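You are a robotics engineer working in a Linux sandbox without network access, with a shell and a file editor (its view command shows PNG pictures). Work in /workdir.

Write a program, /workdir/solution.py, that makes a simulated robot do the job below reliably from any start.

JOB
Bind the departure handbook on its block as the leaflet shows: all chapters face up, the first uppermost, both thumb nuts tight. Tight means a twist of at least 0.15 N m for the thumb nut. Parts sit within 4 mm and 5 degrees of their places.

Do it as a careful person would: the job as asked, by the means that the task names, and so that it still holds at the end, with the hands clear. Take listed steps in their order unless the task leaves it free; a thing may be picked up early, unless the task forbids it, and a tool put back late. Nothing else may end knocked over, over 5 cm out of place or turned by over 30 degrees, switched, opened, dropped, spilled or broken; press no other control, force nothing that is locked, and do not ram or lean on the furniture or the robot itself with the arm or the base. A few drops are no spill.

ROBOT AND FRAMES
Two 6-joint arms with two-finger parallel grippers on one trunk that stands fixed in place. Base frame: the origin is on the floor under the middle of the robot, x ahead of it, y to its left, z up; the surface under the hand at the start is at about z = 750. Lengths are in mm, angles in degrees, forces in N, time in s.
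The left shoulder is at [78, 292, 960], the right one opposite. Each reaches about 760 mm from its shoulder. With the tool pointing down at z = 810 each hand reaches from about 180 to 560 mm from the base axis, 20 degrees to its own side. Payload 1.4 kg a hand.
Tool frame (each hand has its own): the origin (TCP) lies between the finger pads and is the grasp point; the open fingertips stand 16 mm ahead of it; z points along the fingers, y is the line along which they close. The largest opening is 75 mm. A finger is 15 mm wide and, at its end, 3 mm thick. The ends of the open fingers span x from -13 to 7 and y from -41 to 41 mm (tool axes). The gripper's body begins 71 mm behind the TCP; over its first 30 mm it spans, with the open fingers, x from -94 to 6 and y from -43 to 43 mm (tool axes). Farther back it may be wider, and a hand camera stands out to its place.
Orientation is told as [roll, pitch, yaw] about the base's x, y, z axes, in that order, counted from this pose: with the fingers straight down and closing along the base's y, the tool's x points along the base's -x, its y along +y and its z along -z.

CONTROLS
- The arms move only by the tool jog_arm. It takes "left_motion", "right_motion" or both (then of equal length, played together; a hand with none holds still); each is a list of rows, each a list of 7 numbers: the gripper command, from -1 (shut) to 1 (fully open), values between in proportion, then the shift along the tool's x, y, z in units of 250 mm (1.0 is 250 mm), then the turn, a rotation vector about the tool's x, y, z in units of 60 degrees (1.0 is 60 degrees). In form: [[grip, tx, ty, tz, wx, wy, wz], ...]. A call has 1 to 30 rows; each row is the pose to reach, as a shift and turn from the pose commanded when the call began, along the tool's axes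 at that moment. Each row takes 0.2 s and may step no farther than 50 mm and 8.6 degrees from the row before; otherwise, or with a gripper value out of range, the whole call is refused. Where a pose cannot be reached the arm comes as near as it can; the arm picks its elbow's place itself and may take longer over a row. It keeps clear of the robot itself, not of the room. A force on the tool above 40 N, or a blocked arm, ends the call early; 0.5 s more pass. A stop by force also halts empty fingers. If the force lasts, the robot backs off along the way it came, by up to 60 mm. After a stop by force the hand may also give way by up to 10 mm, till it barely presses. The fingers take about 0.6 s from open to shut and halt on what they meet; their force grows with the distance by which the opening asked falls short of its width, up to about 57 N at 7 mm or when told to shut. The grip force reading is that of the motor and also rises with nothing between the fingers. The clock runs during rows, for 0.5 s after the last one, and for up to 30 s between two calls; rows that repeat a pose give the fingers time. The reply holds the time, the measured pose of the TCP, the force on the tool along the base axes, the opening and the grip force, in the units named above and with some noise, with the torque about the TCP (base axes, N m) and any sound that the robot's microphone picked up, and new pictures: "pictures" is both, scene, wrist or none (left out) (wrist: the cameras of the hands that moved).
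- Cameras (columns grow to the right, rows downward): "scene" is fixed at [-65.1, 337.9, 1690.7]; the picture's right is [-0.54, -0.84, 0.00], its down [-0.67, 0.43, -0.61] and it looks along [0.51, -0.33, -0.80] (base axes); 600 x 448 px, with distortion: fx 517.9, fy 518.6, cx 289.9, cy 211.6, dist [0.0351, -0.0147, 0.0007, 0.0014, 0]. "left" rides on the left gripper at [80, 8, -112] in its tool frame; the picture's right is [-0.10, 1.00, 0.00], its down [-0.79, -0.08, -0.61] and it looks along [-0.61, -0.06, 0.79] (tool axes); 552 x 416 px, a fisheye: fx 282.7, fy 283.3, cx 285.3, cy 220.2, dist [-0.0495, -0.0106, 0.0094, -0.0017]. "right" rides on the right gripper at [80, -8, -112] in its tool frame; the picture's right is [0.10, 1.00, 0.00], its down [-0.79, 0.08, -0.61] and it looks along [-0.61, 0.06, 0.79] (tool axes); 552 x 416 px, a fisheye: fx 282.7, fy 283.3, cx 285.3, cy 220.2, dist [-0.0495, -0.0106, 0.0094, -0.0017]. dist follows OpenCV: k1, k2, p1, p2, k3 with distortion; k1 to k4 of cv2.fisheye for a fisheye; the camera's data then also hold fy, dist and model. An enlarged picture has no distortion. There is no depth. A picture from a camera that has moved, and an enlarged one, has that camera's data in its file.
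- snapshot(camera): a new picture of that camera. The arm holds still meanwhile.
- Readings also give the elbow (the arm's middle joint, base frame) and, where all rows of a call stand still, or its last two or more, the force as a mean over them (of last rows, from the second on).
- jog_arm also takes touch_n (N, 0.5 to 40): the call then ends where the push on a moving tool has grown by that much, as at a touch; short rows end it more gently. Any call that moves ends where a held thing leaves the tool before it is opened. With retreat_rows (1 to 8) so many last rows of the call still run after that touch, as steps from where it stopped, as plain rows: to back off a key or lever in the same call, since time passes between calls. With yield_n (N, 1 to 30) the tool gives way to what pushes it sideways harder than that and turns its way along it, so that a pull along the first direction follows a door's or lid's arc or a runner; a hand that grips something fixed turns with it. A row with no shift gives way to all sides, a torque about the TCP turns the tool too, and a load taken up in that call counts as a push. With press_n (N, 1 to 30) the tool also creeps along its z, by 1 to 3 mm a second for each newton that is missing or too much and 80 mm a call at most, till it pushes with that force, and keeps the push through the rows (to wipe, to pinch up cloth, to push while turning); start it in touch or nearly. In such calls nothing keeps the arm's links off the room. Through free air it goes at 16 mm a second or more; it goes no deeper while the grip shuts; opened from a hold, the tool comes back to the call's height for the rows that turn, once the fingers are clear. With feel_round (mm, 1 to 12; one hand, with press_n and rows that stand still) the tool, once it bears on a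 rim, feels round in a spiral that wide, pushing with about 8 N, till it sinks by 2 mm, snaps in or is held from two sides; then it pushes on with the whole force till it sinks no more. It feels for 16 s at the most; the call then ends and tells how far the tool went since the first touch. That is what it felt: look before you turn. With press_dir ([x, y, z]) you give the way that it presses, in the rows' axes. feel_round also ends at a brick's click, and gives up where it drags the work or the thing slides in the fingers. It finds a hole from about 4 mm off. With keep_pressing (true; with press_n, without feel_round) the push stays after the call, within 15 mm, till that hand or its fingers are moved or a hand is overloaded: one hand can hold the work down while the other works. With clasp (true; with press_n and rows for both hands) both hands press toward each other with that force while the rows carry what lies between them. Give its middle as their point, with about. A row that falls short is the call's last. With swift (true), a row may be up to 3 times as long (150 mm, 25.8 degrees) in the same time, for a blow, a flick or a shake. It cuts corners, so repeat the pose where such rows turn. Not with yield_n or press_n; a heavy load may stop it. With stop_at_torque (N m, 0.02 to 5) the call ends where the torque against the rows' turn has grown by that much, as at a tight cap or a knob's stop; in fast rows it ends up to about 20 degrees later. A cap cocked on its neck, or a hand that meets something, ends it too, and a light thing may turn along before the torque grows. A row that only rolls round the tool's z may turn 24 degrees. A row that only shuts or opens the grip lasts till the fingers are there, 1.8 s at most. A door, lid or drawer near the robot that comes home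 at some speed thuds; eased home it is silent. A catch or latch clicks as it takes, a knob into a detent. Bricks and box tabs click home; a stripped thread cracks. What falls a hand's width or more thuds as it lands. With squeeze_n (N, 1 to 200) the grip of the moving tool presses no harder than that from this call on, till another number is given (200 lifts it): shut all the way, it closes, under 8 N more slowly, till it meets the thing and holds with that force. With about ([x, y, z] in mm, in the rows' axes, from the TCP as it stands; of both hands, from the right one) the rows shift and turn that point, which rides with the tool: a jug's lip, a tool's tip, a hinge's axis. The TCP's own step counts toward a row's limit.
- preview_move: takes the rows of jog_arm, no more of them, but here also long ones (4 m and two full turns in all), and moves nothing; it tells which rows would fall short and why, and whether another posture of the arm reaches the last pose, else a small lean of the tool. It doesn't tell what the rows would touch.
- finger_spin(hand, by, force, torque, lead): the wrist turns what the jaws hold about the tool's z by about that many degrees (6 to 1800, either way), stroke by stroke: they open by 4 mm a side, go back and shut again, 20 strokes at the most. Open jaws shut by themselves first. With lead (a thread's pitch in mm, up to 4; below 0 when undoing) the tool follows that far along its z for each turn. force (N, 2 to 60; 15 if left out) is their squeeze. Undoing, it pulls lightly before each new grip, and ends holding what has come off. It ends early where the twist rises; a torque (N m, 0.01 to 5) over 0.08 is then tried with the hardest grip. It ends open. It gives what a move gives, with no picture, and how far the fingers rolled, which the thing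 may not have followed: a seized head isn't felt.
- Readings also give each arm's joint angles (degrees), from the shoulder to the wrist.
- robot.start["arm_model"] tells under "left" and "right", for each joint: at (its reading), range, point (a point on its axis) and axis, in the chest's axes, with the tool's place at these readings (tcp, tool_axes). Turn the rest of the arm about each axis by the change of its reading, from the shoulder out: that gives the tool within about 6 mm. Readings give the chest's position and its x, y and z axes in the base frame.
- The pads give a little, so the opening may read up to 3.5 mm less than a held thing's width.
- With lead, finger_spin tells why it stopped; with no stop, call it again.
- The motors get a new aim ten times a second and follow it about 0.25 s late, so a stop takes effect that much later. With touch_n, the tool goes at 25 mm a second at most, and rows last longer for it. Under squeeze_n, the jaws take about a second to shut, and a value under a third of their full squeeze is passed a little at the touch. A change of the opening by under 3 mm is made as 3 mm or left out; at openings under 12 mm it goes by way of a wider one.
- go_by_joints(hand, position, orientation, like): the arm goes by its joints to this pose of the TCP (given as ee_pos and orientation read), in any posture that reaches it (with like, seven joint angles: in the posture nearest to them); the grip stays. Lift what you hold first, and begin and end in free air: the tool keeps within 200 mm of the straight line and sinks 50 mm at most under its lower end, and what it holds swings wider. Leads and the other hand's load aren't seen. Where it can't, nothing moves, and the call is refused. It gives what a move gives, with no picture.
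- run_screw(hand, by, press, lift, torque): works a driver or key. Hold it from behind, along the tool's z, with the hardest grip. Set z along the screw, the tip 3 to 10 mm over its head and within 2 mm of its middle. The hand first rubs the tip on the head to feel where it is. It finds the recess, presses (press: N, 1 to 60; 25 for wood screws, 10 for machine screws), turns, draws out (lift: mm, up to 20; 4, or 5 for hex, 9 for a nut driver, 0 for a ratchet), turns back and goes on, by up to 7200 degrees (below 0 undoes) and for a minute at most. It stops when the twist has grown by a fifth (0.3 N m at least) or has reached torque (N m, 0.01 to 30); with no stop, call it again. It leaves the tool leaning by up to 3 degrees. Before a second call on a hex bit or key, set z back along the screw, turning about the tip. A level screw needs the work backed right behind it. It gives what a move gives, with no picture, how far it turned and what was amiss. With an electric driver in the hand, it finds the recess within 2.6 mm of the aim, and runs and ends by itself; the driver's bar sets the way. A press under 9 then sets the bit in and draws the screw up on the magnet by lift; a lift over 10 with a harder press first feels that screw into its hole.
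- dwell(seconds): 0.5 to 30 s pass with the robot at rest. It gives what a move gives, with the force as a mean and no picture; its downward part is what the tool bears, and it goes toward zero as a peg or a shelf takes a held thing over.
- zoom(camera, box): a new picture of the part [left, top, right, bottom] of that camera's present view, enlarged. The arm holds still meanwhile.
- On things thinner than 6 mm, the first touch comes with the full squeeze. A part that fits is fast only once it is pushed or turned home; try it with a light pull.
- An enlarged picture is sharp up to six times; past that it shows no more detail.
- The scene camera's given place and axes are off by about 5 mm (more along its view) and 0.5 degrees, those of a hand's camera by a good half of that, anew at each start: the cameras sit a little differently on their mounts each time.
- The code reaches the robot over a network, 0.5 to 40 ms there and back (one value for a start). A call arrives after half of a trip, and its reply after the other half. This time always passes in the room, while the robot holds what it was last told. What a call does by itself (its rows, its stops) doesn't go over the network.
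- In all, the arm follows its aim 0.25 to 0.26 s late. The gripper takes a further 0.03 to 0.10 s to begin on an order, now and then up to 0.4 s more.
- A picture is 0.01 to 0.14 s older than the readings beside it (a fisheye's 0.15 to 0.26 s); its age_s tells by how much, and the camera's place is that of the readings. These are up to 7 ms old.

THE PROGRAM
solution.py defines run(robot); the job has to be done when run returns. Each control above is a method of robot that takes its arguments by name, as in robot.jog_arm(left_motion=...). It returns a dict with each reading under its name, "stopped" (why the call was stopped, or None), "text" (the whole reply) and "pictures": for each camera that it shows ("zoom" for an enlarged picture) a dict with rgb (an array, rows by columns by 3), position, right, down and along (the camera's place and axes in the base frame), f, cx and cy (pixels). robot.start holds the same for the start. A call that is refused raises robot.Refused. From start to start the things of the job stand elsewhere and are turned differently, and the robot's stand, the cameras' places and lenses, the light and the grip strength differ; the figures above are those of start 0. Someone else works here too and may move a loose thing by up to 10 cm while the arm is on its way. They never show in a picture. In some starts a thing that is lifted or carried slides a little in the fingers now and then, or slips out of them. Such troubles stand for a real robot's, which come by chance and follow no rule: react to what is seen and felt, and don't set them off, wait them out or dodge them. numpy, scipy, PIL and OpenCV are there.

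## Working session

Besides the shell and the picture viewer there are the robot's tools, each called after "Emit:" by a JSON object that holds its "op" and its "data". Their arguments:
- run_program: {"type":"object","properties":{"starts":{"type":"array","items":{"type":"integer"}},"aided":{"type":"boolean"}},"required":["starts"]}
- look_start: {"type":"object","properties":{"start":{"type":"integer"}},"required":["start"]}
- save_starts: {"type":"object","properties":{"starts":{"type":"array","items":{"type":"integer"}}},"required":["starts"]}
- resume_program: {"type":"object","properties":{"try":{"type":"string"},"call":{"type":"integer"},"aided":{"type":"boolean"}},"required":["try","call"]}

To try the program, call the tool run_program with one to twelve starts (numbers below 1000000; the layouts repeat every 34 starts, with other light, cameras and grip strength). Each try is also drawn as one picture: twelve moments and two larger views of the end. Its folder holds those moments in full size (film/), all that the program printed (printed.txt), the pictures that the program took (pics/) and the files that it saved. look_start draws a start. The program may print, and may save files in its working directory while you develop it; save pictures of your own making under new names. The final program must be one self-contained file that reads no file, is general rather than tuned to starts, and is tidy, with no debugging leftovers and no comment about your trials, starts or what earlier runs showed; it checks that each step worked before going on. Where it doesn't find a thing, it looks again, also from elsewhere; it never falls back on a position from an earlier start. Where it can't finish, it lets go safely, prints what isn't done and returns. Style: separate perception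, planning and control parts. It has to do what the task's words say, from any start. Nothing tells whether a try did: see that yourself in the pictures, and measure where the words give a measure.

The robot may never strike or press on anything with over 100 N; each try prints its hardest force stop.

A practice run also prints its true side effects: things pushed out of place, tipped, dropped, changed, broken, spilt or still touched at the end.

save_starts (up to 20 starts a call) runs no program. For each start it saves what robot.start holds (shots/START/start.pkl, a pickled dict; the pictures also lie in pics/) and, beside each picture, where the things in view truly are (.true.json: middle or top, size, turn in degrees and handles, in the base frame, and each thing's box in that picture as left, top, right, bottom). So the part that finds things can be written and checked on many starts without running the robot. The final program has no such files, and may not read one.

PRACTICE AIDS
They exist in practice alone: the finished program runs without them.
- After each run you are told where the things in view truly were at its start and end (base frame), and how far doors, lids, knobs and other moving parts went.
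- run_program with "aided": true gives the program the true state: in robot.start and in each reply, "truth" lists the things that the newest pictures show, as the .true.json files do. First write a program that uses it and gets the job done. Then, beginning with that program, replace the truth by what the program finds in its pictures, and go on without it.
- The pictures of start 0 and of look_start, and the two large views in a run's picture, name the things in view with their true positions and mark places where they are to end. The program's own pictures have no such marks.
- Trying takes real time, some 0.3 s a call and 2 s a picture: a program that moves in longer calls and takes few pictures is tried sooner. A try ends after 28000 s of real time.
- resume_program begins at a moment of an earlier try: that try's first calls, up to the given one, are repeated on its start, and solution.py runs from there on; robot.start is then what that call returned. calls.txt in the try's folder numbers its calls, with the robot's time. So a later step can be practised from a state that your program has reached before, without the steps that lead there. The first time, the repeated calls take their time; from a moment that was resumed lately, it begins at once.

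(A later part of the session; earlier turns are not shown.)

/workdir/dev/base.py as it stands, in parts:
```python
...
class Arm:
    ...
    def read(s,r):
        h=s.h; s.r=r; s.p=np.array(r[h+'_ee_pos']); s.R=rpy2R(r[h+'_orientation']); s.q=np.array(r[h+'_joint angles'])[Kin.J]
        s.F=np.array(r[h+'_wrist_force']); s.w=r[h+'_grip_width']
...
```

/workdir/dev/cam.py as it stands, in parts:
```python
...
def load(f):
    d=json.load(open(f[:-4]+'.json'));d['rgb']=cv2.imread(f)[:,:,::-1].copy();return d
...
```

```bash
cd /workdir && cat src/30_control.py src/40_job.py dev/dbg.py
```

```text
# ======================================================================================
# Control
# ======================================================================================


class Trouble(Exception):
    """A step did not work."""


class Slipped(Trouble):
    """What the hand held has left it."""


class Arm:
    """One arm, driven joint by joint, with its aims set ahead for friction and sag."""

    STIFFNESS = np.array([80, 80, 80, 10, 10, 10.0])        # N m / rad
    FRICTION = np.array([0.35, 1.45, 1.0, 1.3, 0.85, 0.7])   # lag of a sliding joint
    SHORTEST = np.array([0.25, 0.4, 0.4, 0.4, 0.3, 0.3])     # jump of a joint that breaks free
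    SCATTER = np.array([0.08, 0.12, 0.14, 0.16, 0.12, 0.2])  # of the place where it stops
    ROUGH = np.array([0.2, 0.3, 0.35, 0.5, 0.45, 0.6])
    FINE = np.array([0.1, 0.17, 0.2, 0.25, 0.2, 0.35])
    WIDEST = 75.0

    def __init__(self, robot, hand):
        self.robot, self.hand = robot, hand
        self.chain = Chain(robot.start, hand)
        self.opening = self.WIDEST
        self.load = (0.0, np.zeros(3))
        self.slant = np.eye(3)
        self.extra = np.zeros(6)
        self.lag = np.c_[np.zeros(6), self.FRICTION]
        self.lag_spread = np.tile(np.diag([0.3, 0.2]) ** 2, (6, 1, 1))
        self._read(robot.start)
        self.anchor()

    def _read(self, reply):
        self.reply = reply
        self.reading = tool_pose(reply, self.hand)
        self.width = reply[self.hand + "_grip_width"]
        self.force = np.array(reply[self.hand + "_wrist_force"])
        coarse = np.array(reply[self.hand + "_joint angles"])[Chain.JOINTS]
        self.q = self.chain.solve(self.reading, coarse)[0]

    @property
    def pose(self):
        return Pose(self.reading.p, self.slant @ self.reading.R)

    def pose_at(self, q):
        reading = self.chain.pose(q)
        return Pose(reading.p, self.slant @ reading.R)

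    def solids(self):
        return hand_solids(self.pose, self.width)

    def level(self, seen):
        """Corrects the tool's tilt by a thing known to lie level. Returns that thing's pose."""
        tilt = turn_onto(seen.R[:, 2], Z)
        self.slant = tilt @ self.slant
        return Pose(self.reading.p, tilt) @ seen.shifted(-self.reading.p)

    def anchor(self):
        """Makes the commanded pose known, by commanding the present one absolutely."""
        self.aim = np.clip(self.q + self._rest_lead(self.q), self.chain.low + 1.5,
                           self.chain.high - 1.5)
        self.aim_pose = self.chain.pose(self.aim)
        angles = Rotation.from_matrix(self.aim_pose.R @ TOOL_DOWN).as_euler("xyz", degrees=True)
        try:
            self._read(self.robot.go_by_joints(
                hand=self.hand, position=self.aim_pose.p.tolist(), orientation=angles.tolist(),
                like=np.insert(self.aim, 2, 0.0).tolist()))
        except self.robot.Refused as e: #DBG
            print("anchor refused", e) #DBG
            self.aim, self.aim_pose = self.q, self.reading #DBG
        except self.robot.Refused:
            self.aim, self.aim_pose = self.q, self.reading

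    def wait(self, seconds=0.5):
        self._read(self.robot.dwell(seconds=seconds))

    def lead_for(self, q, force, at=(0, 0, 0)):
        """How far the aims must lead the joints for a point of the tool to exert a force."""
        tool, points, axes = self.chain.links(q)
        torque = np.cross(axes, tool @ at - points) @ np.asarray(force, float) / 1000
        return np.degrees(torque / self.STIFFNESS)

    def _rest_lead(self, q):
        weight, centre = self.load
        return self.lag[:, 0] + self.lead_for(q, weight * Z, centre)

    def aim_for(self, q, way=0.0):
        """The aim that brings the joints to q when they move the given way (-1 to 1 each)."""
        return q + self._rest_lead(q) + way * self.lag[:, 1]

    def _learn(self, way, travel=0.0):
        """Updates sag and friction (a Kalman filter) for the joints that have just slid."""
        self.lag_spread += np.diag([0.05, 0.02]) ** 2 * (1 + min(travel, 60) / 2)
        surprise = self.aim - self.aim_for(self.q, way)
        for j in np.flatnonzero(way):
            h = np.array([1.0, way[j]])
            gain = self.lag_spread[j] @ h / (h @ self.lag_spread[j] @ h + 0.12 ** 2)
            self.lag[j] += gain * np.clip(surprise[j], -0.8, 0.8)
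            self.lag_spread[j] -= np.outer(gain, h @ self.lag_spread[j])
        self.lag[:, 0] = np.clip(self.lag[:, 0], -2, 2)
        self.lag[:, 1] = np.clip(self.lag[:, 1], 0.4 * self.FRICTION, 1.7 * self.FRICTION)

    def play(self, aims, **options):
        """Runs through joint aims, one a row. Returns why it stopped early, or None."""
        aims = [np.clip(a, self.chain.low + 0.2, self.chain.high - 0.2) for a in aims]
        for first in range(0, len(aims), 30):
            part = aims[first:first + 30]
            poses = [self.chain.pose(aim) for aim in part]
            grip = 2 * self.opening / self.WIDEST - 1
            steps = [self.aim_pose.inv @ pose for pose in poses]
            rows = [np.r_[grip, s.p / 250, turn_of(s.R) / 60].tolist() for s in steps]
            reply = self.robot.jog_arm(**{self.hand + "_motion": rows}, **options)
            self._read(reply)
            self.aim, self.aim_pose = part[-1], poses[-1]
            why = reply["stopped"] or ("out of reach" if "out of reach" in reply["text"] else None)
            odd_lines(reply) #DBG
            PLAYS.append((self.hand, np.array(part), self.q, len(KEPT))) #DBG
            if why:
                self.wait()
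                self.anchor()
                if "left the tool" in why:
                    raise Slipped(why)
                return why
        return None

    def follow(self, path, learn=True, **options):
        """Moves along joint angles, one set a row, and comes to rest."""
        steps = np.diff([self.q] + list(path), axis=0)
        ways = np.clip(steps / 0.04, -1, 1)
        aims = [self.aim_for(q, 0.9 * way) for q, way in zip(path, ways)]
        travel, self.extra = np.abs(path[-1] - self.q).max(), np.zeros(6)
        why = self.play(aims + aims[-1:] * 2, **options)
        if why:
            raise Trouble(f"the {self.hand} arm was stopped: {why}")
        if learn:
            sliding = (np.abs(steps[-3:].sum(0)) > 0.5) & (np.abs(ways[-1]) == 1)
            self._learn(ways[-1] * sliding, travel)

    def solve(self, pose, near=None):
        return self.chain.solve(Pose(pose.p, self.slant.T @ pose.R), self.q if near is None else near)

    def joints_for(self, pose, near=None):
        q, miss = self.solve(pose, near)
        if miss > 2:
            raise Trouble(f"the {self.hand} arm does not reach {pose.p.round()}")
        return q

    def path_through(self, goals, step, swing):
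        """Rows through goals: a pose is reached in a straight line, joint angles by the joints."""
        path = [self.q]
        for goal in goals:
            start = path[-1]
            here = self.pose_at(start)
            if isinstance(goal, Pose):
                shift, rotation = here.way_to(goal)
                rows = max(np.linalg.norm(shift) / step, np.linalg.norm(rotation) / swing)
                for share in np.linspace(0, 1, int(rows) + 2)[1:]:
                    path.append(self.joints_for(here.toward(goal, share), path[-1]))
            else:
                poses = [self.chain.pose(q) for q in np.linspace(start, goal, 9)]
                ways = np.array([a.way_to(b) for a, b in zip(poses, poses[1:])])
                rows = 8 * (np.linalg.norm(ways, axis=2) / [step, swing]).max()
                path.extend(np.linspace(start, goal, int(rows) + 2)[1:])
        return path[1:]

    def move(self, *goals, step=25.0, swing=5.0, **options):
        """Moves through goals, by at most step and swing a row, easing in and out."""
        path = [self.q] + self.path_through(goals, step, swing)
        path.insert(1, path[0] + 0.3 * (path[1] - path[0]))
        path.insert(-1, path[-1] + 0.3 * (path[-2] - path[-1]))
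        self.follow(path[1:], **options)

    def nudge(self, change):
        """Slides some joints by a little, and leaves the others stuck where they are.

        A joint cannot slide by less than one jump, so for a shorter way it takes a run-up.
        One that stays stuck gets more push the next time.
        """
        before, way = self.q, np.sign(change)
        short = (way != 0) & (np.abs(change) < self.SHORTEST)
        self.extra *= self.extra * way >= 0
        end = self.aim_for(before + np.clip(change, -3, 3) + np.abs(way) * self.extra, way)
        start = self.aim_for(before - short * way * (self.SHORTEST + 0.15), -way * short)
        run_up = [(self.aim + start) / 2] + [start] * 2 if short.any() else []
        why = self.play(run_up + [end + s * (start - end) for s in (0.5, 0.2, 0, 0, 0)])
        if why:
            raise Trouble(f"the {self.hand} arm was stopped: {why}")
        slid = (way * (self.q - before) > 0.15) | short
        self._learn(way * slid)
        self.extra = np.where(slid, 0, self.extra + 0.15 * way)

    def settle(self, goal, tolerance=ROUGH, tries=4):
        """Nudges each joint that is off its goal."""
        goal = self.joints_for(goal) if isinstance(goal, Pose) else goal
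        for _ in range(tries):
            change = (goal - self.q) * (np.abs(goal - self.q) > tolerance)
            if not change.any():
                break
            self.nudge(change)

    def jacobian(self, point):
        """How a point of the tool shifts, and the tool turns, for one degree of each joint."""
        _, points, axes = self.chain.links(self.q)
        return np.hstack([np.radians(np.cross(axes, self.pose @ point - points)), axes]).T

    def trim(self, goal, point, tolerance, tries=8):
        """Brings a point of the tool to its place at a goal, with as few joints as will do.

        The tolerance is given along and about the base's axes.
        """
        subsets = np.array(list(itertools.product((0, 1), repeat=6)))[1:]
        for _ in range(tries):
            error = np.r_[goal @ point - self.pose @ point, self.pose.way_to(goal)[1]] / tolerance
            if np.abs(error).max() < 1:
                break
            J = self.jacobian(point) / np.reshape(tolerance, (6, 1))
            changes = np.array([np.linalg.pinv(J * subset) @ error * subset for subset in subsets])
            cost = (((changes @ J.T - error) ** 2).sum(1)
                    + 0.25 * (subsets * (self.SCATTER + 0.1 * np.abs(changes)) ** 2) @ (J ** 2).sum(0))
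            cost += 1e3 * np.array([self.chain.room(self.q + change) < 0.5 for change in changes])
            q0 = self.q #DBG
            self.nudge(changes[cost.argmin()])
            dbg("   trim", (error * tolerance).round(1), changes[cost.argmin()], self.q - q0, level=2) #DBG

    def relax(self):
        """Takes the strain off the joints, so that none of them creeps."""
        self.play([self.aim_for(self.q)] * 2)

    def set_opening(self, opening, **options):
        self.opening = opening
        self.play([self.aim_for(self.q)] * 4, **options)


# ======================================================================================
# The job
# ======================================================================================


class Guide:
    """Steers a held thing by the other hand's camera, to which the readings are tied by a bias."""

    def __init__(self, arm):
        self.arm, self.grasp = arm, Pose()
        self.shift, self.rotation = np.zeros(3), np.zeros(3)

    def tool_for(self, thing):
        tool = thing @ self.grasp
        return Pose(tool.p + self.shift, self.arm.slant @ turn(*self.rotation) @ tool.R)

    def expected(self):
        reading = self.arm.reading
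        return Pose(reading.p - self.shift, turn(*-self.rotation) @ reading.R) @ self.grasp.inv

    def saw(self, thing):
        self.shift, self.rotation = (thing @ self.grasp).way_to(self.arm.reading)


class Binder:
    def __init__(self, robot):
        self.robot = robot
        self.left, self.right = Arm(robot, "left"), Arm(robot, "right")
        self.left_eye, self.right_eye = Camera(robot, self.left), Camera(robot, self.right)
        self.guide = Guide(self.right)
        self.book = self.sorter = None
        self.standing = list(SHEETS)
        self.stack = 0.0

    def survey(self):
        left, right = self.left, self.right
        for arm in (left, right):
            if arm.pose.p[2] < 990:
                arm.move(Pose([*arm.pose.p[:2], 1000], turn(0, -10, 0) @ TOOL_DOWN))
        left.move(plan_view(self.left_eye, (300, 270, 800), 300 * Z, turn(0, -5, 0) @ TOOL_DOWN))
        book, support = find_book(self.left_eye.calibrate(), (460, 170))
        self.book = left.level(book)
        dbg("book", ps(self.book), support) #DBG
        right.move(plan_view(self.right_eye, (270, -250, 900), 220 * Z, turn(0, -10, 0) @ TOOL_DOWN))
        sorter, support = find_sorter(self.right_eye.calibrate(), self.standing, (460, -250))
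        self.sorter = right.level(sorter)
        dbg("sorter", ps(self.sorter), support) #DBG
        left.move(plan_station(self.left_eye, self.book))
        left.relax()
        tag("station") #DBG
        book, support = fit_edges(self.left_eye.look(), cover_model, self.book, (24, 14, 8, 4, 3))
        self.book = left.level(book)
        dbg("book", ps(self.book), support, turn_of(left.slant)) #DBG

    def take_sheet(self, sheet):
        arm, eye = self.right, self.right_eye
        others = [other for other in self.standing if other is not sheet]
        grasp = self.guide.grasp = plan_sheet_grasp(arm, sheet, self.book, self.stack, self.sorter, others)
        model = sorter_model(self.standing)
        arm.opening = 20
        arm.move(plan_view(eye, self.sorter @ (slot_pose(sheet).p * Y), self.sorter.R @ (-185, -8, 150),
                           self.sorter.R @ turn(0, -24, 0) @ TOOL_DOWN), step=35, swing=7)
        tag("rlook") #DBG
        sorter, support = fit_edges(eye.look(), model, self.sorter, (16, 10, 6, 3), (8, 8, 5, 1, 1.5, 2))
        note(S=sorter, k=8 - len(self.standing)) #DBG
        self.sorter = arm.level(sorter)
        dbg("sorter", ps(self.sorter), support, turn_of(arm.slant)) #DBG
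        above = (self.sorter @ slot_pose(sheet) @ grasp).shifted(52 * Z)
        arm.move(above)
        arm.settle(above, tries=2)
        tag("rpre") #DBG
        sorter, support = fit_edges(eye.look(), model, self.sorter, (16, 10, 6, 3), (3, 4, 3, 0.5, 0.7, 1))
        note(S=sorter, k=8 - len(self.standing)) #DBG
        dbg("sorter", ps(sorter), support) #DBG
        hold = sorter @ slot_pose(sheet) @ grasp
        arm.move(hold, step=12)
        arm.trim(hold, np.zeros(3), (3, 1.5, 3, 1, 1.5, 1), 3)
        arm.set_opening(0)
        dbg("shut", arm.width, arm.force) #DBG
        if not 1.5 < arm.width < 5:
            raise Trouble(f"the fingers missed the {sheet.name}")
        arm.load = (1.1, grasp.inv.p)
        arm.move(hold.shifted(180 * Z), step=16)
        self.standing = others

    def see_held(self, sheet):
        seen, support = find_face(self.left_eye.look(), sheet, self.guide.expected())
        note(S=seen, k=SHEETS.index(sheet), book=self.book, q=self.right.q, grasp=self.guide.grasp) #DBG
        if support < 0.6:
            raise Trouble(f"the {sheet.name} is not seen in the hand")
        self.guide.saw(seen)
        holes = (self.book.inv @ seen @ Pose([0, 62, -sheet.thickness / 2])).shifted(-TIPS.mean(0))
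        dbg(TAG[0], self.right.reply["time_s"], ps(holes), support, "bias", self.guide.shift.round(1), self.guide.rotation.round(1)) #DBG
        return holes

    def thread_sheet(self, sheet):
        arm, eye, guide = self.right, self.left_eye, self.guide
        tag("posts") #DBG
        book, score = find_posts(eye.close_up(self.book @ TIPS, 16), self.book)
        note(book=book) #DBG
        dbg("posts", ps(self.book.inv @ book), score) #DBG
        self.book = book

        def tool(height, shift=(0, 0, 0)):
            return guide.tool_for(sheet_over_posts(self.book, sheet, height).shifted(shift))

        arm.move(tool(150, -130 * Y), tool(85, -35 * Y), tool(38), step=15, swing=4)
        tag("hover") #DBG
        self.see_held(sheet)
        point = guide.grasp.inv @ (0, 62, 0)
        rate = arm.jacobian(point)[:3, 3]
        slope = rate / rate[2] * (1, 1, 0)
        aims = itertools.cycle(np.array([[0, -0.3, 0], [0, -1, 0], [0.7, 0, 0], [-0.7, 0, 0]]))
        aim = next(aims)
        arm.move(tool(6, aim + 7.5 * slope), step=5, swing=2)
        for attempt in range(24):
            tag("align") #DBG
            holes = self.see_held(sheet)
            landing = holes @ (HOLES * X) - HOLES * X - (holes.p[2] + 1.5) * slope - aim
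            miss = np.linalg.norm(landing[:, :2], axis=1).max()
            dbg('   miss', landing[:, :2].ravel().round(1)) #DBG
            if holes.p[2] < 1.5 or holes.p[2] > 10 or miss > 1.0 + 0.03 * attempt:
                arm.trim(tool(5, aim + 6.5 * slope), point, (0.45, 0.45, 2, 2, 1.2, 0.5), 1)
                continue
            dip = np.eye(6)[3] * -(holes.p[2] + 10) / rate[2]
            arm.follow(np.linspace(arm.q, arm.q + dip, 7)[1:], learn=False)
            tag("down") #DBG
            holes = self.see_held(sheet)
            if holes.p[2] < -3:
                break
            arm.nudge(np.eye(6)[3] * (5 - holes.p[2]) / rate[2])
            aim = next(aims)
        else:
            raise Trouble(f"the {sheet.name} does not go onto the posts")
        arm.move(tool(min(self.stack + 7 - POST_HEIGHT, holes.p[2] - 1)), step=4, learn=False)
        arm.load = (0.0, np.zeros(3))
        arm.set_opening(16)
        arm.move(*way_out(arm.pose, self.book), step=8, swing=3)
        arm.move(arm.pose.shifted((990 - arm.pose.p[2]) * Z), step=35)
        lying = self.book @ Pose((self.stack + sheet.thickness / 2) * Z)
        tag("check") #DBG
        seen, support = find_face(eye.look(), sheet, lying)
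        note(S=seen, k=SHEETS.index(sheet)) #DBG
        dbg("lies", ps(lying.inv @ seen), support) #DBG
        self.book = self.book @ Pose(0.5 * (lying.inv @ seen @ HOLES.mean(0)) * Z)
        self.stack += sheet.thickness

    def bind(self):
        self.survey()
        for sheet in SHEETS:
            dbg("=====", sheet.name, self.right.reply["time_s"]) #DBG
            self.take_sheet(sheet)
            self.thread_sheet(sheet)


def run(robot):
    try:
        Binder(robot).bind()
    except Trouble as trouble:
        print("Not done:", trouble)
    finally: dump() #DBG
import pickle, time
np.set_printoptions(precision=2, suppress=True, linewidth=220)
_LOG = open('log.txt', 'w')
def dbg(*a, level=1):
    print(' '.join(' '.join(str(round(float(x), 2)) if isinstance(x, (float, np.floating)) else str(x) for x in a).split()).replace('[ ', '['), file=_LOG, flush=True)
def odd_lines(r):
    for l in r['text'].split('\n'):
        if not l.startswith(('time_s', 'left_', 'right_', 'chest', 'left joints allow', 'right joints allow')): dbg('  REPLY', r.get('time_s'), l)
def ps(P): return f"{P.p.round(1)} {turn_of(P.R).round(1)}"
def truth(r, name): return [t for t in r.get('truth', []) if name in t['name']]
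KEPT = []
TAG = ['']
def keep(v): KEPT.append(dict(tag=TAG[0], rgb=np.clip(v.rgb + .5, 0, 255).astype(np.uint8), p=v.pose.p, R=v.pose.R, focal=v.focal, centre=v.centre, model=v.model, dist=v.dist, solids=[s.faces for s in v.solids], notes={}))
def note(**k): KEPT[-1]['notes'].update({a: (b.p, b.R) if isinstance(b, Pose) else b for a, b in k.items()})
PLAYS = []
def dump(): pickle.dump(KEPT, open('views.pkl', 'wb')); pickle.dump(PLAYS, open('plays.pkl', 'wb'))
def tag(t): TAG[0] = t
```

```bash
cd /workdir; cat dev/lib.py; ls dev runs
```

```text
import glob,json,pickle,time,sys
for _f in sorted(glob.glob('/workdir/src/*.py')): exec(compile(open(_f).read(),_f,'exec'))
np.set_printoptions(precision=2,suppress=True,linewidth=220)
def dbg(*a,level=1): print(*a)
def ps(P): return f"{P.p.round(1)} {turn_of(P.R).round(1)}"
def loadpic(f):
    d=json.load(open(f[:-4]+'.json'));d['rgb']=cv2.imread(f)[:,:,::-1].copy()
    if 'dist' in d:d['dist']=np.array(d['dist'])
    return d
def overlay(view,items,sc=1.5,crop=None):
    im=cv2.resize(np.clip(view.rgb[:,:,::-1],0,255).astype(np.uint8),None,fx=sc,fy=sc,interpolation=cv2.INTER_CUBIC)
    for model,pose in items:
        pts,found,nr,st=match_edges(view,model(pose.inv@view.pose.p),pose,3)
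        if not len(pts):continue
        px=view.project(pose@pts)
        for a,b,s in zip(px,found,st):
            ok=s>0.15 and np.linalg.norm(a-b)<1.5
            cv2.circle(im,tuple((((a+.5)*sc-.5)*16).astype(int).tolist()),14,(0,255,0) if ok else (255,0,255),-1,cv2.LINE_AA,4)
    if crop is not None:
        c=((view.project(crop[0])[0]+.5)*sc).astype(np.float32);im=cv2.getRectSubPix(im,crop[1],(float(c[0]),float(c[1])))
    return im
def sheet(ims,cols,f='out/a.png'):
    H=max(i.shape[0] for i in ims);W=max(i.shape[1] for i in ims);o=[]
    for i in ims:
        c=np.zeros((H,W,3),np.uint8);c[:i.shape[0],:i.shape[1]]=i;o.append(c)
    while len(o)%cols:o.append(np.zeros_like(o[0]))
    cv2.imwrite(f,np.vstack([np.hstack(o[r:r+cols]) for r in range(0,len(o),cols)]))
def hs(rgb):
    r,g,b=np.moveaxis(np.log(rgb+6.0),-1,0);u,v=(r-g)/2**.5,(r+g-2*b)/6**.5
    return np.degrees(np.arctan2(v,u))%360,np.hypot(u,v),(r+g+b)/3
def keep(v): pass
def note(**k): pass
def views(run):
    out=[]
    for d in pickle.load(open(glob.glob(f'/workdir/runs/{run}/views.pkl')[0],'rb')):
        v=View.__new__(View);v.rgb=d['rgb'].astype(np.float32);v.pose=Pose(d['p'],d['R']);v.focal=d['focal'];v.centre=d['centre'];v.model=d['model'];v.dist=d['dist'];v.tag=d['tag'];v.solids=[]
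        for f in d['solids']:
            s=Solid.__new__(Solid);s.faces=f;v.solids.append(s)
        v.n={a:Pose(*b) if isinstance(b,tuple) and len(b)==2 and np.shape(b[1])==(3,3) else b for a,b in d['notes'].items()};out.append(v)
    return out
dev:
base.py
cam.py
dbg.py
e1.py
e2.py
e3.py
e4.py
e5.py
kin.py
lib.py
mont.py
plot.py
reach.py
t1.py
t2.py
t3.py
t4.py
t5.py
t6.py
t7.py
t8.py
tile.py

runs:
003_start10
003_start28
004_start10
005_start4
005_start5
006_start5
007_start4
007_start5
008_start11
008_start15
008_start2
008_start21
008_start30
008_start32
009_start4
010_start15
010_start2
010_start21
010_start4
011_start15
011_start2
012_start15
012_start2
013_start3
013_start5
```

```bash
cd /workdir && ls runs/013_start3 runs/013_start3/film; tail -5 runs/013_start3/calls.txt; cat shots/3/pics/*scene*.true.json | head -c 5000; ls shots/3 shots/3/pics
```

```text
runs/013_start3:
calls.txt
film
film.png
log.txt
pics
plays.pkl
printed.txt
solution.py
views.pkl

runs/013_start3/film:
00_0s.png
01_27s.png
02_53s.png
03_77s.png
04_95s.png
05_121s.png
06_146s.png
07_189s.png
08_227s.png
09_287s.png
10_342s.png
11_404s.png
239 396.8 s jog_arm
240 398.2 s jog_arm
241 402.1 s jog_arm
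242 404.1 s jog_arm
243 404.1 s snapshot
{"time_s": 0.0, "things": [{"name": "daily life chapter", "centre": [397.0, -349.0, 835.0], "size": [159.0, 210.0, 4.0], "yaw": 122.0, "tilt": 90, "foot_top_z": [756.0, 915.0], "box": [365, 81, 421, 180]}, {"name": "enrolment chapter", "centre": [418.0, -230.0, 835.0], "size": [159.0, 210.0, 4.0], "yaw": 111.0, "tilt": 90, "foot_top_z": [756.0, 915.0], "box": [322, 104, 375, 203]}, {"name": "insurance chapter", "centre": [386.0, -408.0, 835.0], "size": [159.0, 210.0, 4.0], "yaw": 97.0, "tilt": 90, "foot_top_z": [756.0, 915.0], "box": [388, 69, 444, 169]}, {"name": "bank chapter", "centre": [407.0, -290.0, 835.0], "size": [159.0, 210.0, 4.0], "yaw": 80.0, "tilt": 90, "foot_top_z": [756.0, 915.0], "box": [344, 92, 398, 192]}, {"name": "housing chapter", "centre": [423.0, -201.0, 835.0], "size": [159.0, 210.0, 4.0], "yaw": 63.0, "tilt": 90, "foot_top_z": [756.0, 915.0], "box": [310, 110, 363, 209]}, {"name": "flight chapter", "centre": [392.0, -378.0, 835.0], "size": [159.0, 210.0, 4.0], "yaw": 49.0, "tilt": 90, "foot_top_z": [756.0, 915.0], "box": [377, 75, 433, 174]}, {"name": "visa chapter", "centre": [412.0, -260.0, 835.0], "size": [159.0, 210.0, 4.0], "yaw": 38.0, "tilt": 90, "foot_top_z": [756.0, 915.0], "box": [333, 98, 386, 197]}, {"name": "front cover", "centre": [402.0, -319.0, 830.0], "size": [148.0, 210.0, 3.0], "yaw": 80.0, "tilt": 90, "foot_top_z": [756.0, 904.0], "box": [355, 87, 410, 186]}, {"name": "clamping strip", "centre": [429.0, 274.0, 772.0], "size": [18.0, 190.0, 4.0], "yaw": -95.0, "tilt": 0, "foot_top_z": [770.0, 774.0], "box": [147, 258, 197, 332]}, {"name": "thumb nut", "centre": [352.0, 379.0, 757.0], "size": [25.0, 25.0, 14.0], "yaw": -149.0, "tilt": 0, "foot_top_z": [750.0, 764.0], "box": [148, 346, 161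, 358]}, {"name": "thumb nut", "centre": [497.0, 376.0, 757.0], "size": [25.0, 25.0, 14.0], "yaw": -158.0, "tilt": 0, "foot_top_z": [750.0, 764.0], "box": [112, 295, 124, 307]}, {"name": "back cover", "centre": [408.0, 119.0, 835.0], "size": [148.0, 210.0, 50.0], "yaw": -90.0, "tilt": 0, "foot_top_z": [810.0, 859.0], "box": [175, 199, 284, 310]}, {"name": "binding block", "centre": [408.0, 120.0, 782.0], "size": [164.0, 228.0, 63.0], "yaw": -90.0, "tilt": 0, "foot_top_z": [750.0, 813.0], "box": [170, 195, 289, 321]}, {"name": "chapter sorter", "centre": [405.0, -305.0, 778.0], "size": [250.0, 230.0, 56.0], "yaw": -100.0, "tilt": 0, "foot_top_z": [750.0, 806.0], "box": [303, 136, 439, 217]}, {"name": "fastener board", "centre": [431.0, 299.0, 760.0], "size": [110.0, 200.0, 20.0], "yaw": -95.0, "tilt": 0, "foot_top_z": [750.0, 770.0], "box": [120, 253, 208, 353]}]}shots/3:
pics
start.pkl

shots/3/pics:
000_left.json
000_left.png
000_left.true.json
000_right.json
000_right.png
000_right.true.json
000_scene.json
000_scene.png
000_scene.true.json
```

```bash
cd /workdir && cat dev/e5.py; cat dev/tile.py
```

```text
def run(robot):
    try: go(robot)
    finally: dump()
def go(robot):
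    L,R=Arm(robot,'left'),Arm(robot,'right');CL,CR=Camera(robot,L),Camera(robot,R)
    if R.pose.p[2]<1000:R.move(Pose([*R.pose.p[:2],1000],turn(0,-10,0)@TOOL_DOWN))
    L.move(plan_view(CL,[300,270,800],[0,0,300],turn(0,-5,0)@TOOL_DOWN));book,q=find_book(CL.calibrate(),(460,170));book=L.level(book);dbg('book',ps(book),q)
    R.move(plan_view(CR,[270,-250,900],[0,0,220],turn(0,-10,0)@TOOL_DOWN));sorter,q=find_sorter(CR.calibrate(),SHEETS,(460,-250));sorter=R.level(sorter);dbg('sorter',ps(sorter),q)
    L.move(plan_station(CL,book));L.play([L.aim_for(L.q)]*2);TAG[0]='station'
    book,q=fit_edges(CL.look(),cover_model,book,(24,14,8,4,3));book=L.level(book);dbg('book',ps(book),q,'slant',turn_of(L.slant));CL.look()
    stack=0;bias=(np.zeros(3),np.zeros(3))
    for k,sh in enumerate(SHEETS):
        dbg('=====',sh.name,R.reply['time_s']);standing=SHEETS[k:]
        grasp=plan_sheet_grasp(R,sh,book,stack,sorter,standing[1:])
        R.opening=20
        R.move(plan_view(CR,sorter@(0,slot_pose(sh).p[1],0),sorter.R@(-185,-8,150),sorter.R@turn(0,-24,0)@TOOL_DOWN));TAG[0]='rlook'
        sorter,q=fit_edges(CR.look(),sorter_model(standing),sorter,(16,10,6,3),(8,8,5,1.5,1.5,2));sorter=R.level(sorter);dbg('sorter',ps(sorter),q,'slant',turn_of(R.slant))
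        TAG[0]='posts';tips=book@(HOLES+POST_HEIGHT*Z);CL.look();note(book=book,k=k);CL.close_up(tips,16);note(book=book,k=k)
        P=(sorter@slot_pose(sh)@grasp).shifted(52*Z);R.move(P);R.settle(P);TAG[0]='rpre'
        s2,q=fit_edges(CR.look(),sorter_model(standing),sorter,(16,10,6,3),(3,4,3,.7,.7,1));s2=R.level(s2);dbg('sorter',ps(s2),q,'slant',turn_of(R.slant))
        P=s2@slot_pose(sh)@grasp;R.move(P,step=12);R.trim(P,np.zeros(3),(3,1.5,2.5,1,1.5,1));R.set_opening(0);dbg('shut',R.width,R.force)
        R.load=(1.1,grasp.inv.p)
        R.move(P.shifted(60*Z),step=12);R.move(P.shifted(180*Z),step=20);dbg('lifted',R.width)
        def tool(h,back=0):
            T=(sheet_over_posts(book,sh,h)@grasp).shifted(-back*Y);return Pose(T.p+bias[0],turn(*bias[1])@T.R)
        R.move(tool(150,130),tool(55,35),tool(28),step=15,swing=4)
        def see(tag):
            TAG[0]=tag;T=Pose(R.pose.p-bias[0],turn(*-bias[1])@R.pose.R);g=T@grasp.inv
            S,q=find_face(CL.look(),sh,g);note(S=S,k=k)
            if tag!='hover':
                S2,q2=fit_edges(CL.close_up(S@[[-105,74,0],[105,74,0],[105,0,0],[-105,0,0]],8),face_model(sh),S,(6,4,3));note(S=S2,k=k);dbg('    zoom diff',ps((S@Pose([0,62,0])).inv@S2@Pose([0,62,0])),round(q2,2))
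            H=book.inv@S@Pose([0,62,-sh.thickness/2]);b=(S@grasp).way_to(R.pose)
            dbg(tag,ps(H.shifted(-46*Z)),round(q,2),'bias',b[0],b[1],'q',R.q,'F',R.force);return S,H,b
        S,H,bias=see('hover')
        hole=grasp.inv@(0,62,0)
        for h,tol in((12,(1.5,1.5,3,1.5,1.5,1)),(5,(.5,.5,2,1.5,1.2,.6)),(5,(.5,.5,2,1.5,1.2,.6)),(5,(.5,.5,2,1.5,1.2,.6))):
            if h>8:R.move(tool(h),step=5,swing=2)
            R.trim(tool(h),hole,tol);S,H,bias=see('align')
            if h<8 and np.abs(H.p[:2]-[0,62]).max()<.7:break
        _,pts,ax=R.chain.links(R.q);rate=np.radians(np.cross(ax[3],R.pose@hole-pts[3]));dbg('rate',rate)
        d=np.zeros(6);d[3]=-(H.p[2]-46+10)/rate[2];q0=R.q
        R.follow(np.linspace(q0,q0+d,9)[1:],learn=False);dbg('J4',d[3],R.q-q0);S,H,b=see('down')
        if H.p[2]>43:print('not threaded',sh.name);return
        R.move(tool(min(stack+12-46,H.p[2]-47)),step=4,learn=False);see('low')
        R.load=(0,np.zeros(3));R.set_opening(14);see('open')
        R.move(R.pose.shifted(way_out(book)),step=10);see('out')
        R.move(R.pose.shifted((1000-R.pose.p[2])*Z));stack+=sh.thickness
import sys,cv2,numpy as np
# tile.py out cols scale files...
out,cols,sc=sys.argv[1],int(sys.argv[2]),float(sys.argv[3])
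ims=[cv2.imread(f) for f in sys.argv[4:]]
H=max(i.shape[0] for i in ims);W=max(i.shape[1] for i in ims)
o=[]
for f,i in zip(sys.argv[4:],ims):
    c=np.zeros((H,W,3),np.uint8);c[:i.shape[0],:i.shape[1]]=i
    c=cv2.resize(c,None,fx=sc,fy=sc,interpolation=cv2.INTER_CUBIC if sc>1 else cv2.INTER_AREA)
    cv2.putText(c,f.split('/')[-1][:-4],(3,14),0,0.5,(0,255,255),1)
    o.append(c)
while len(o)%cols:o.append(np.zeros_like(o[0]))
cv2.imwrite(out,np.vstack([np.hstack(o[r:r+cols]) for r in range(0,len(o),cols)]))
```

```bash
cd /workdir && cat > /tmp/a.py <<'E'
exec(open('dev/lib.py').read())
ims=[]
for s in (2,11,15,32):
    d=pickle.load(open(f'runs/008_start{s}/shots.pkl','rb'))
    print(type(d), [ (x['tag'] if isinstance(x,dict) else x[0]) for x in d] if isinstance(d,list) else d.keys())
    if isinstance(d,list): print(d[0].keys() if isinstance(d[0],dict) else len(d[0]))
E
python3 /tmp/a.py; ls runs/008_start2/pics
```

```text
<class 'dict'> dict_keys(['start', 'shots'])
<class 'dict'> dict_keys(['start', 'shots'])
<class 'dict'> dict_keys(['start', 'shots'])
<class 'dict'> dict_keys(['start', 'shots'])
000_left.json
000_left.png
000_right.json
000_right.png
000_scene.json
000_scene.png
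004_left.json
004_left.png
005_zoom.json
005_zoom.png
008_right.json
008_right.png
009_zoom.json
009_zoom.png
012_left.json
012_left.png
013_zoom.json
013_zoom.png
018_right.json
018_right.png
028_right.json
028_right.png
030_left.json
030_left.png
```

```bash
cd /workdir && python3 dev/tile.py out/a.png 3 1 runs/008_start2/pics/004_left.png runs/008_start2/pics/012_left.png runs/008_start2/pics/030_left.png runs/008_start11/pics/004_left.png runs/008_start11/pics/012_left.png $(ls runs/008_start11/pics/*_left.png | tail -1) runs/008_start32/pics/004_left.png runs/008_start32/pics/012_left.png $(ls runs/008_start32/pics/*_left.png | tail -1)
```

```text
(no output)
```

View /workdir/out/a.png

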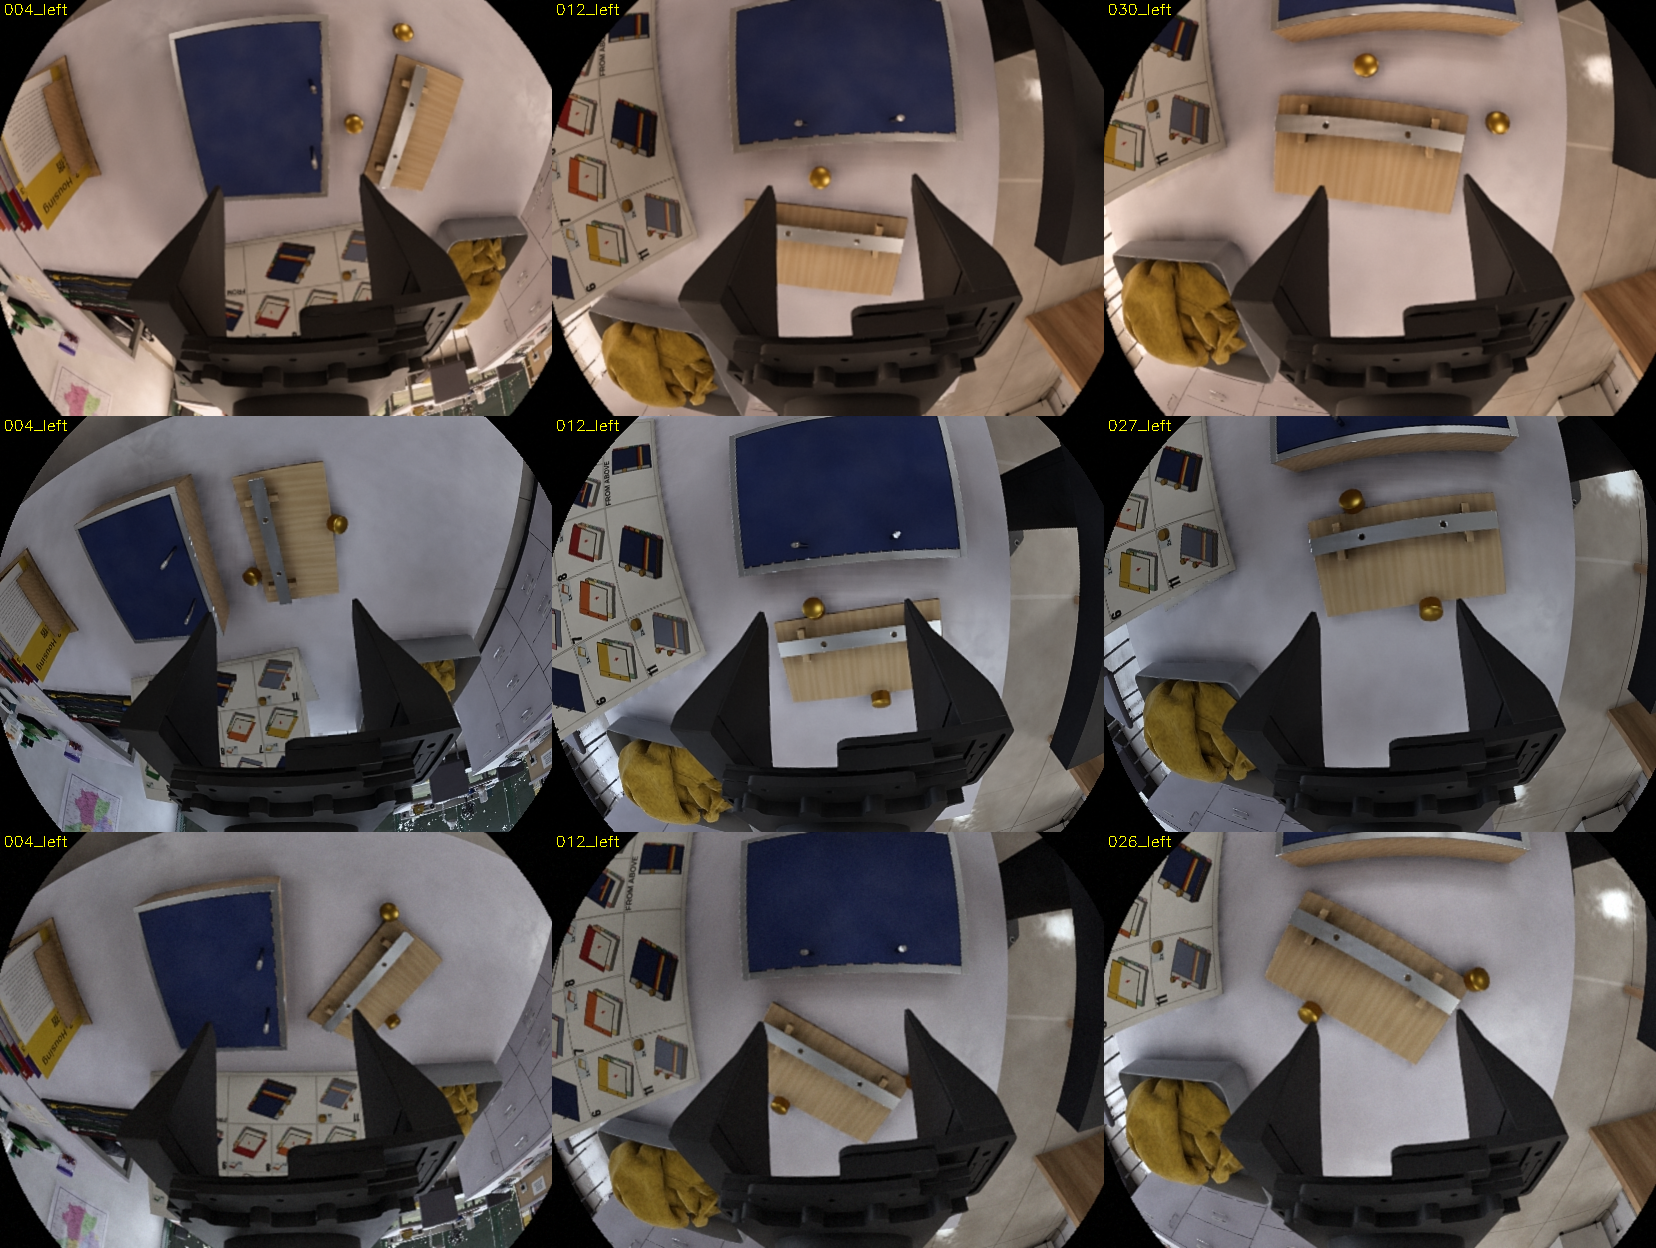

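```bash
cd /workdir && cat > /tmp/a.py <<'E'
import json,glob,numpy as np
for s in range(34):
    th={}
    for f in glob.glob(f'shots/{s}/pics/*.true.json'):
        for t in json.load(open(f))['things']: th[(t['name'],tuple(t['centre']))]=t
    g=lambda n:[t for k,t in th.items() if k[0]==n]
    b=g('back cover')[0];st=g('clamping strip')[0];bo=g('fastener board')[0]
    a=np.radians(bo['yaw']+90);R=np.array([[np.cos(a),-np.sin(a)],[np.sin(a),np.cos(a)]])
    loc=lambda t:((np.array(t['centre'][:2])-bo['centre'][:2])@R).round().astype(int).tolist()
    print(s,[int(v) for v in b['centre'][:2]],'board',[int(v) for v in bo['centre'][:2]],int(bo['yaw']+90),'strip',loc(st),int(st['yaw']-bo['yaw']),'nuts',*[(tuple(int(v) for v in n['centre']),loc(n),n['tilt']) for n in g('thumb nut')])
E
python3 /tmp/a.py; python3 dev/tile.py out/a.png 1 2 runs/013_start3/pics/243_left.png
```

```text
0 [458, 269] board [476, 435] 4 strip [-1, -25] 0 nuts ((512, 486, 765), [39, 48], 0) ((564, 477, 765), [91, 36], 0)
1 [458, 219] board [463, 394] -9 strip [1, -25] 0 nuts ((531, 429, 765), [62, 45], 0) ((563, 478, 757), [86, 99], 0)
2 [408, 219] board [448, 432] -10 strip [0, -24] 0 nuts ((308, 403, 757), [-133, -53], 0) ((442, 341, 757), [10, -91], 0)
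3 [408, 119] board [431, 299] -5 strip [0, -25] 0 nuts ((352, 379, 757), [-86, 73], 0) ((497, 376, 757), [59, 82], 0)
4 [458, 169] board [473, 354] 5 strip [0, -24] 0 nuts ((473, 397, 765), [4, 43], 0) ((368, 406, 763), [-100, 61], 35)
5 [408, 219] board [404, 374] 0 strip [0, -25] 0 nuts ((513, 412, 762), [109, 38], 27) ((406, 403, 765), [2, 29], 0)
6 [458, 69] board [487, 255] 1 strip [0, -25] 0 nuts ((401, 270, 765), [-86, 16], 0) ((571, 310, 765), [85, 54], 0)
7 [408, 169] board [446, 341] -10 strip [-1, -25] 0 nuts ((371, 430, 757), [-89, 75], 0) ((461, 428, 757), [0, 88], 0)
8 [458, 69] board [443, 225] -1 strip [-1, -25] 0 nuts ((508, 329, 757), [63, 105], 0) ((398, 266, 765), [-46, 40], 0)
9 [408, 169] board [408, 360] 0 strip [0, -25] 0 nuts ((366, 435, 757), [-42, 75], 0) ((306, 291, 757), [-102, -69], 0)
10 [458, 69] board [463, 269] -6 strip [0, -24] 0 nuts ((546, 297, 765), [80, 37], 0) ((403, 330, 765), [-66, 54], 0)
11 [458, 69] board [458, 263] 4 strip [0, -25] 0 nuts ((438, 323, 762), [-16, 61], 32) ((508, 201, 762), [46, -65], 23)
12 [408, 219] board [449, 417] -10 strip [0, -24] 0 nuts ((379, 465, 765), [-77, 35], 0) ((468, 467, 765), [10, 53], 0)
13 [458, 119] board [515, 302] 0 strip [-1, -25] 0 nuts ((551, 323, 765), [36, 21], 0) ((518, 378, 757), [3, 76], 0)Traceback (most recent call last):
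  File "/tmp/a.py", line 7, in <module>
    b=g('back cover')[0];st=g('clamping strip')[0];bo=g('fastener board')[0]
                                                      ~~~~~~~~~~~~~~~~~~~^^^
IndexError: list index out of range
[ WARN:0@0.014] global loadsave.cpp:275 findDecoder imread_('runs/013_start3/pics/243_left.png'): can't open/read file: check file path/integrity
Traceback (most recent call last):
  File "/workdir/dev/tile.py", line 5, in <module>
    H=max(i.shape[0] for i in ims);W=max(i.shape[1] for i in ims)
  File "/workdir/dev/tile.py", line 5, in <genexpr>
    H=max(i.shape[0] for i in ims);W=max(i.shape[1] for i in ims)
          ^^^^^^^
AttributeError: 'NoneType' object has no attribute 'shape'
```

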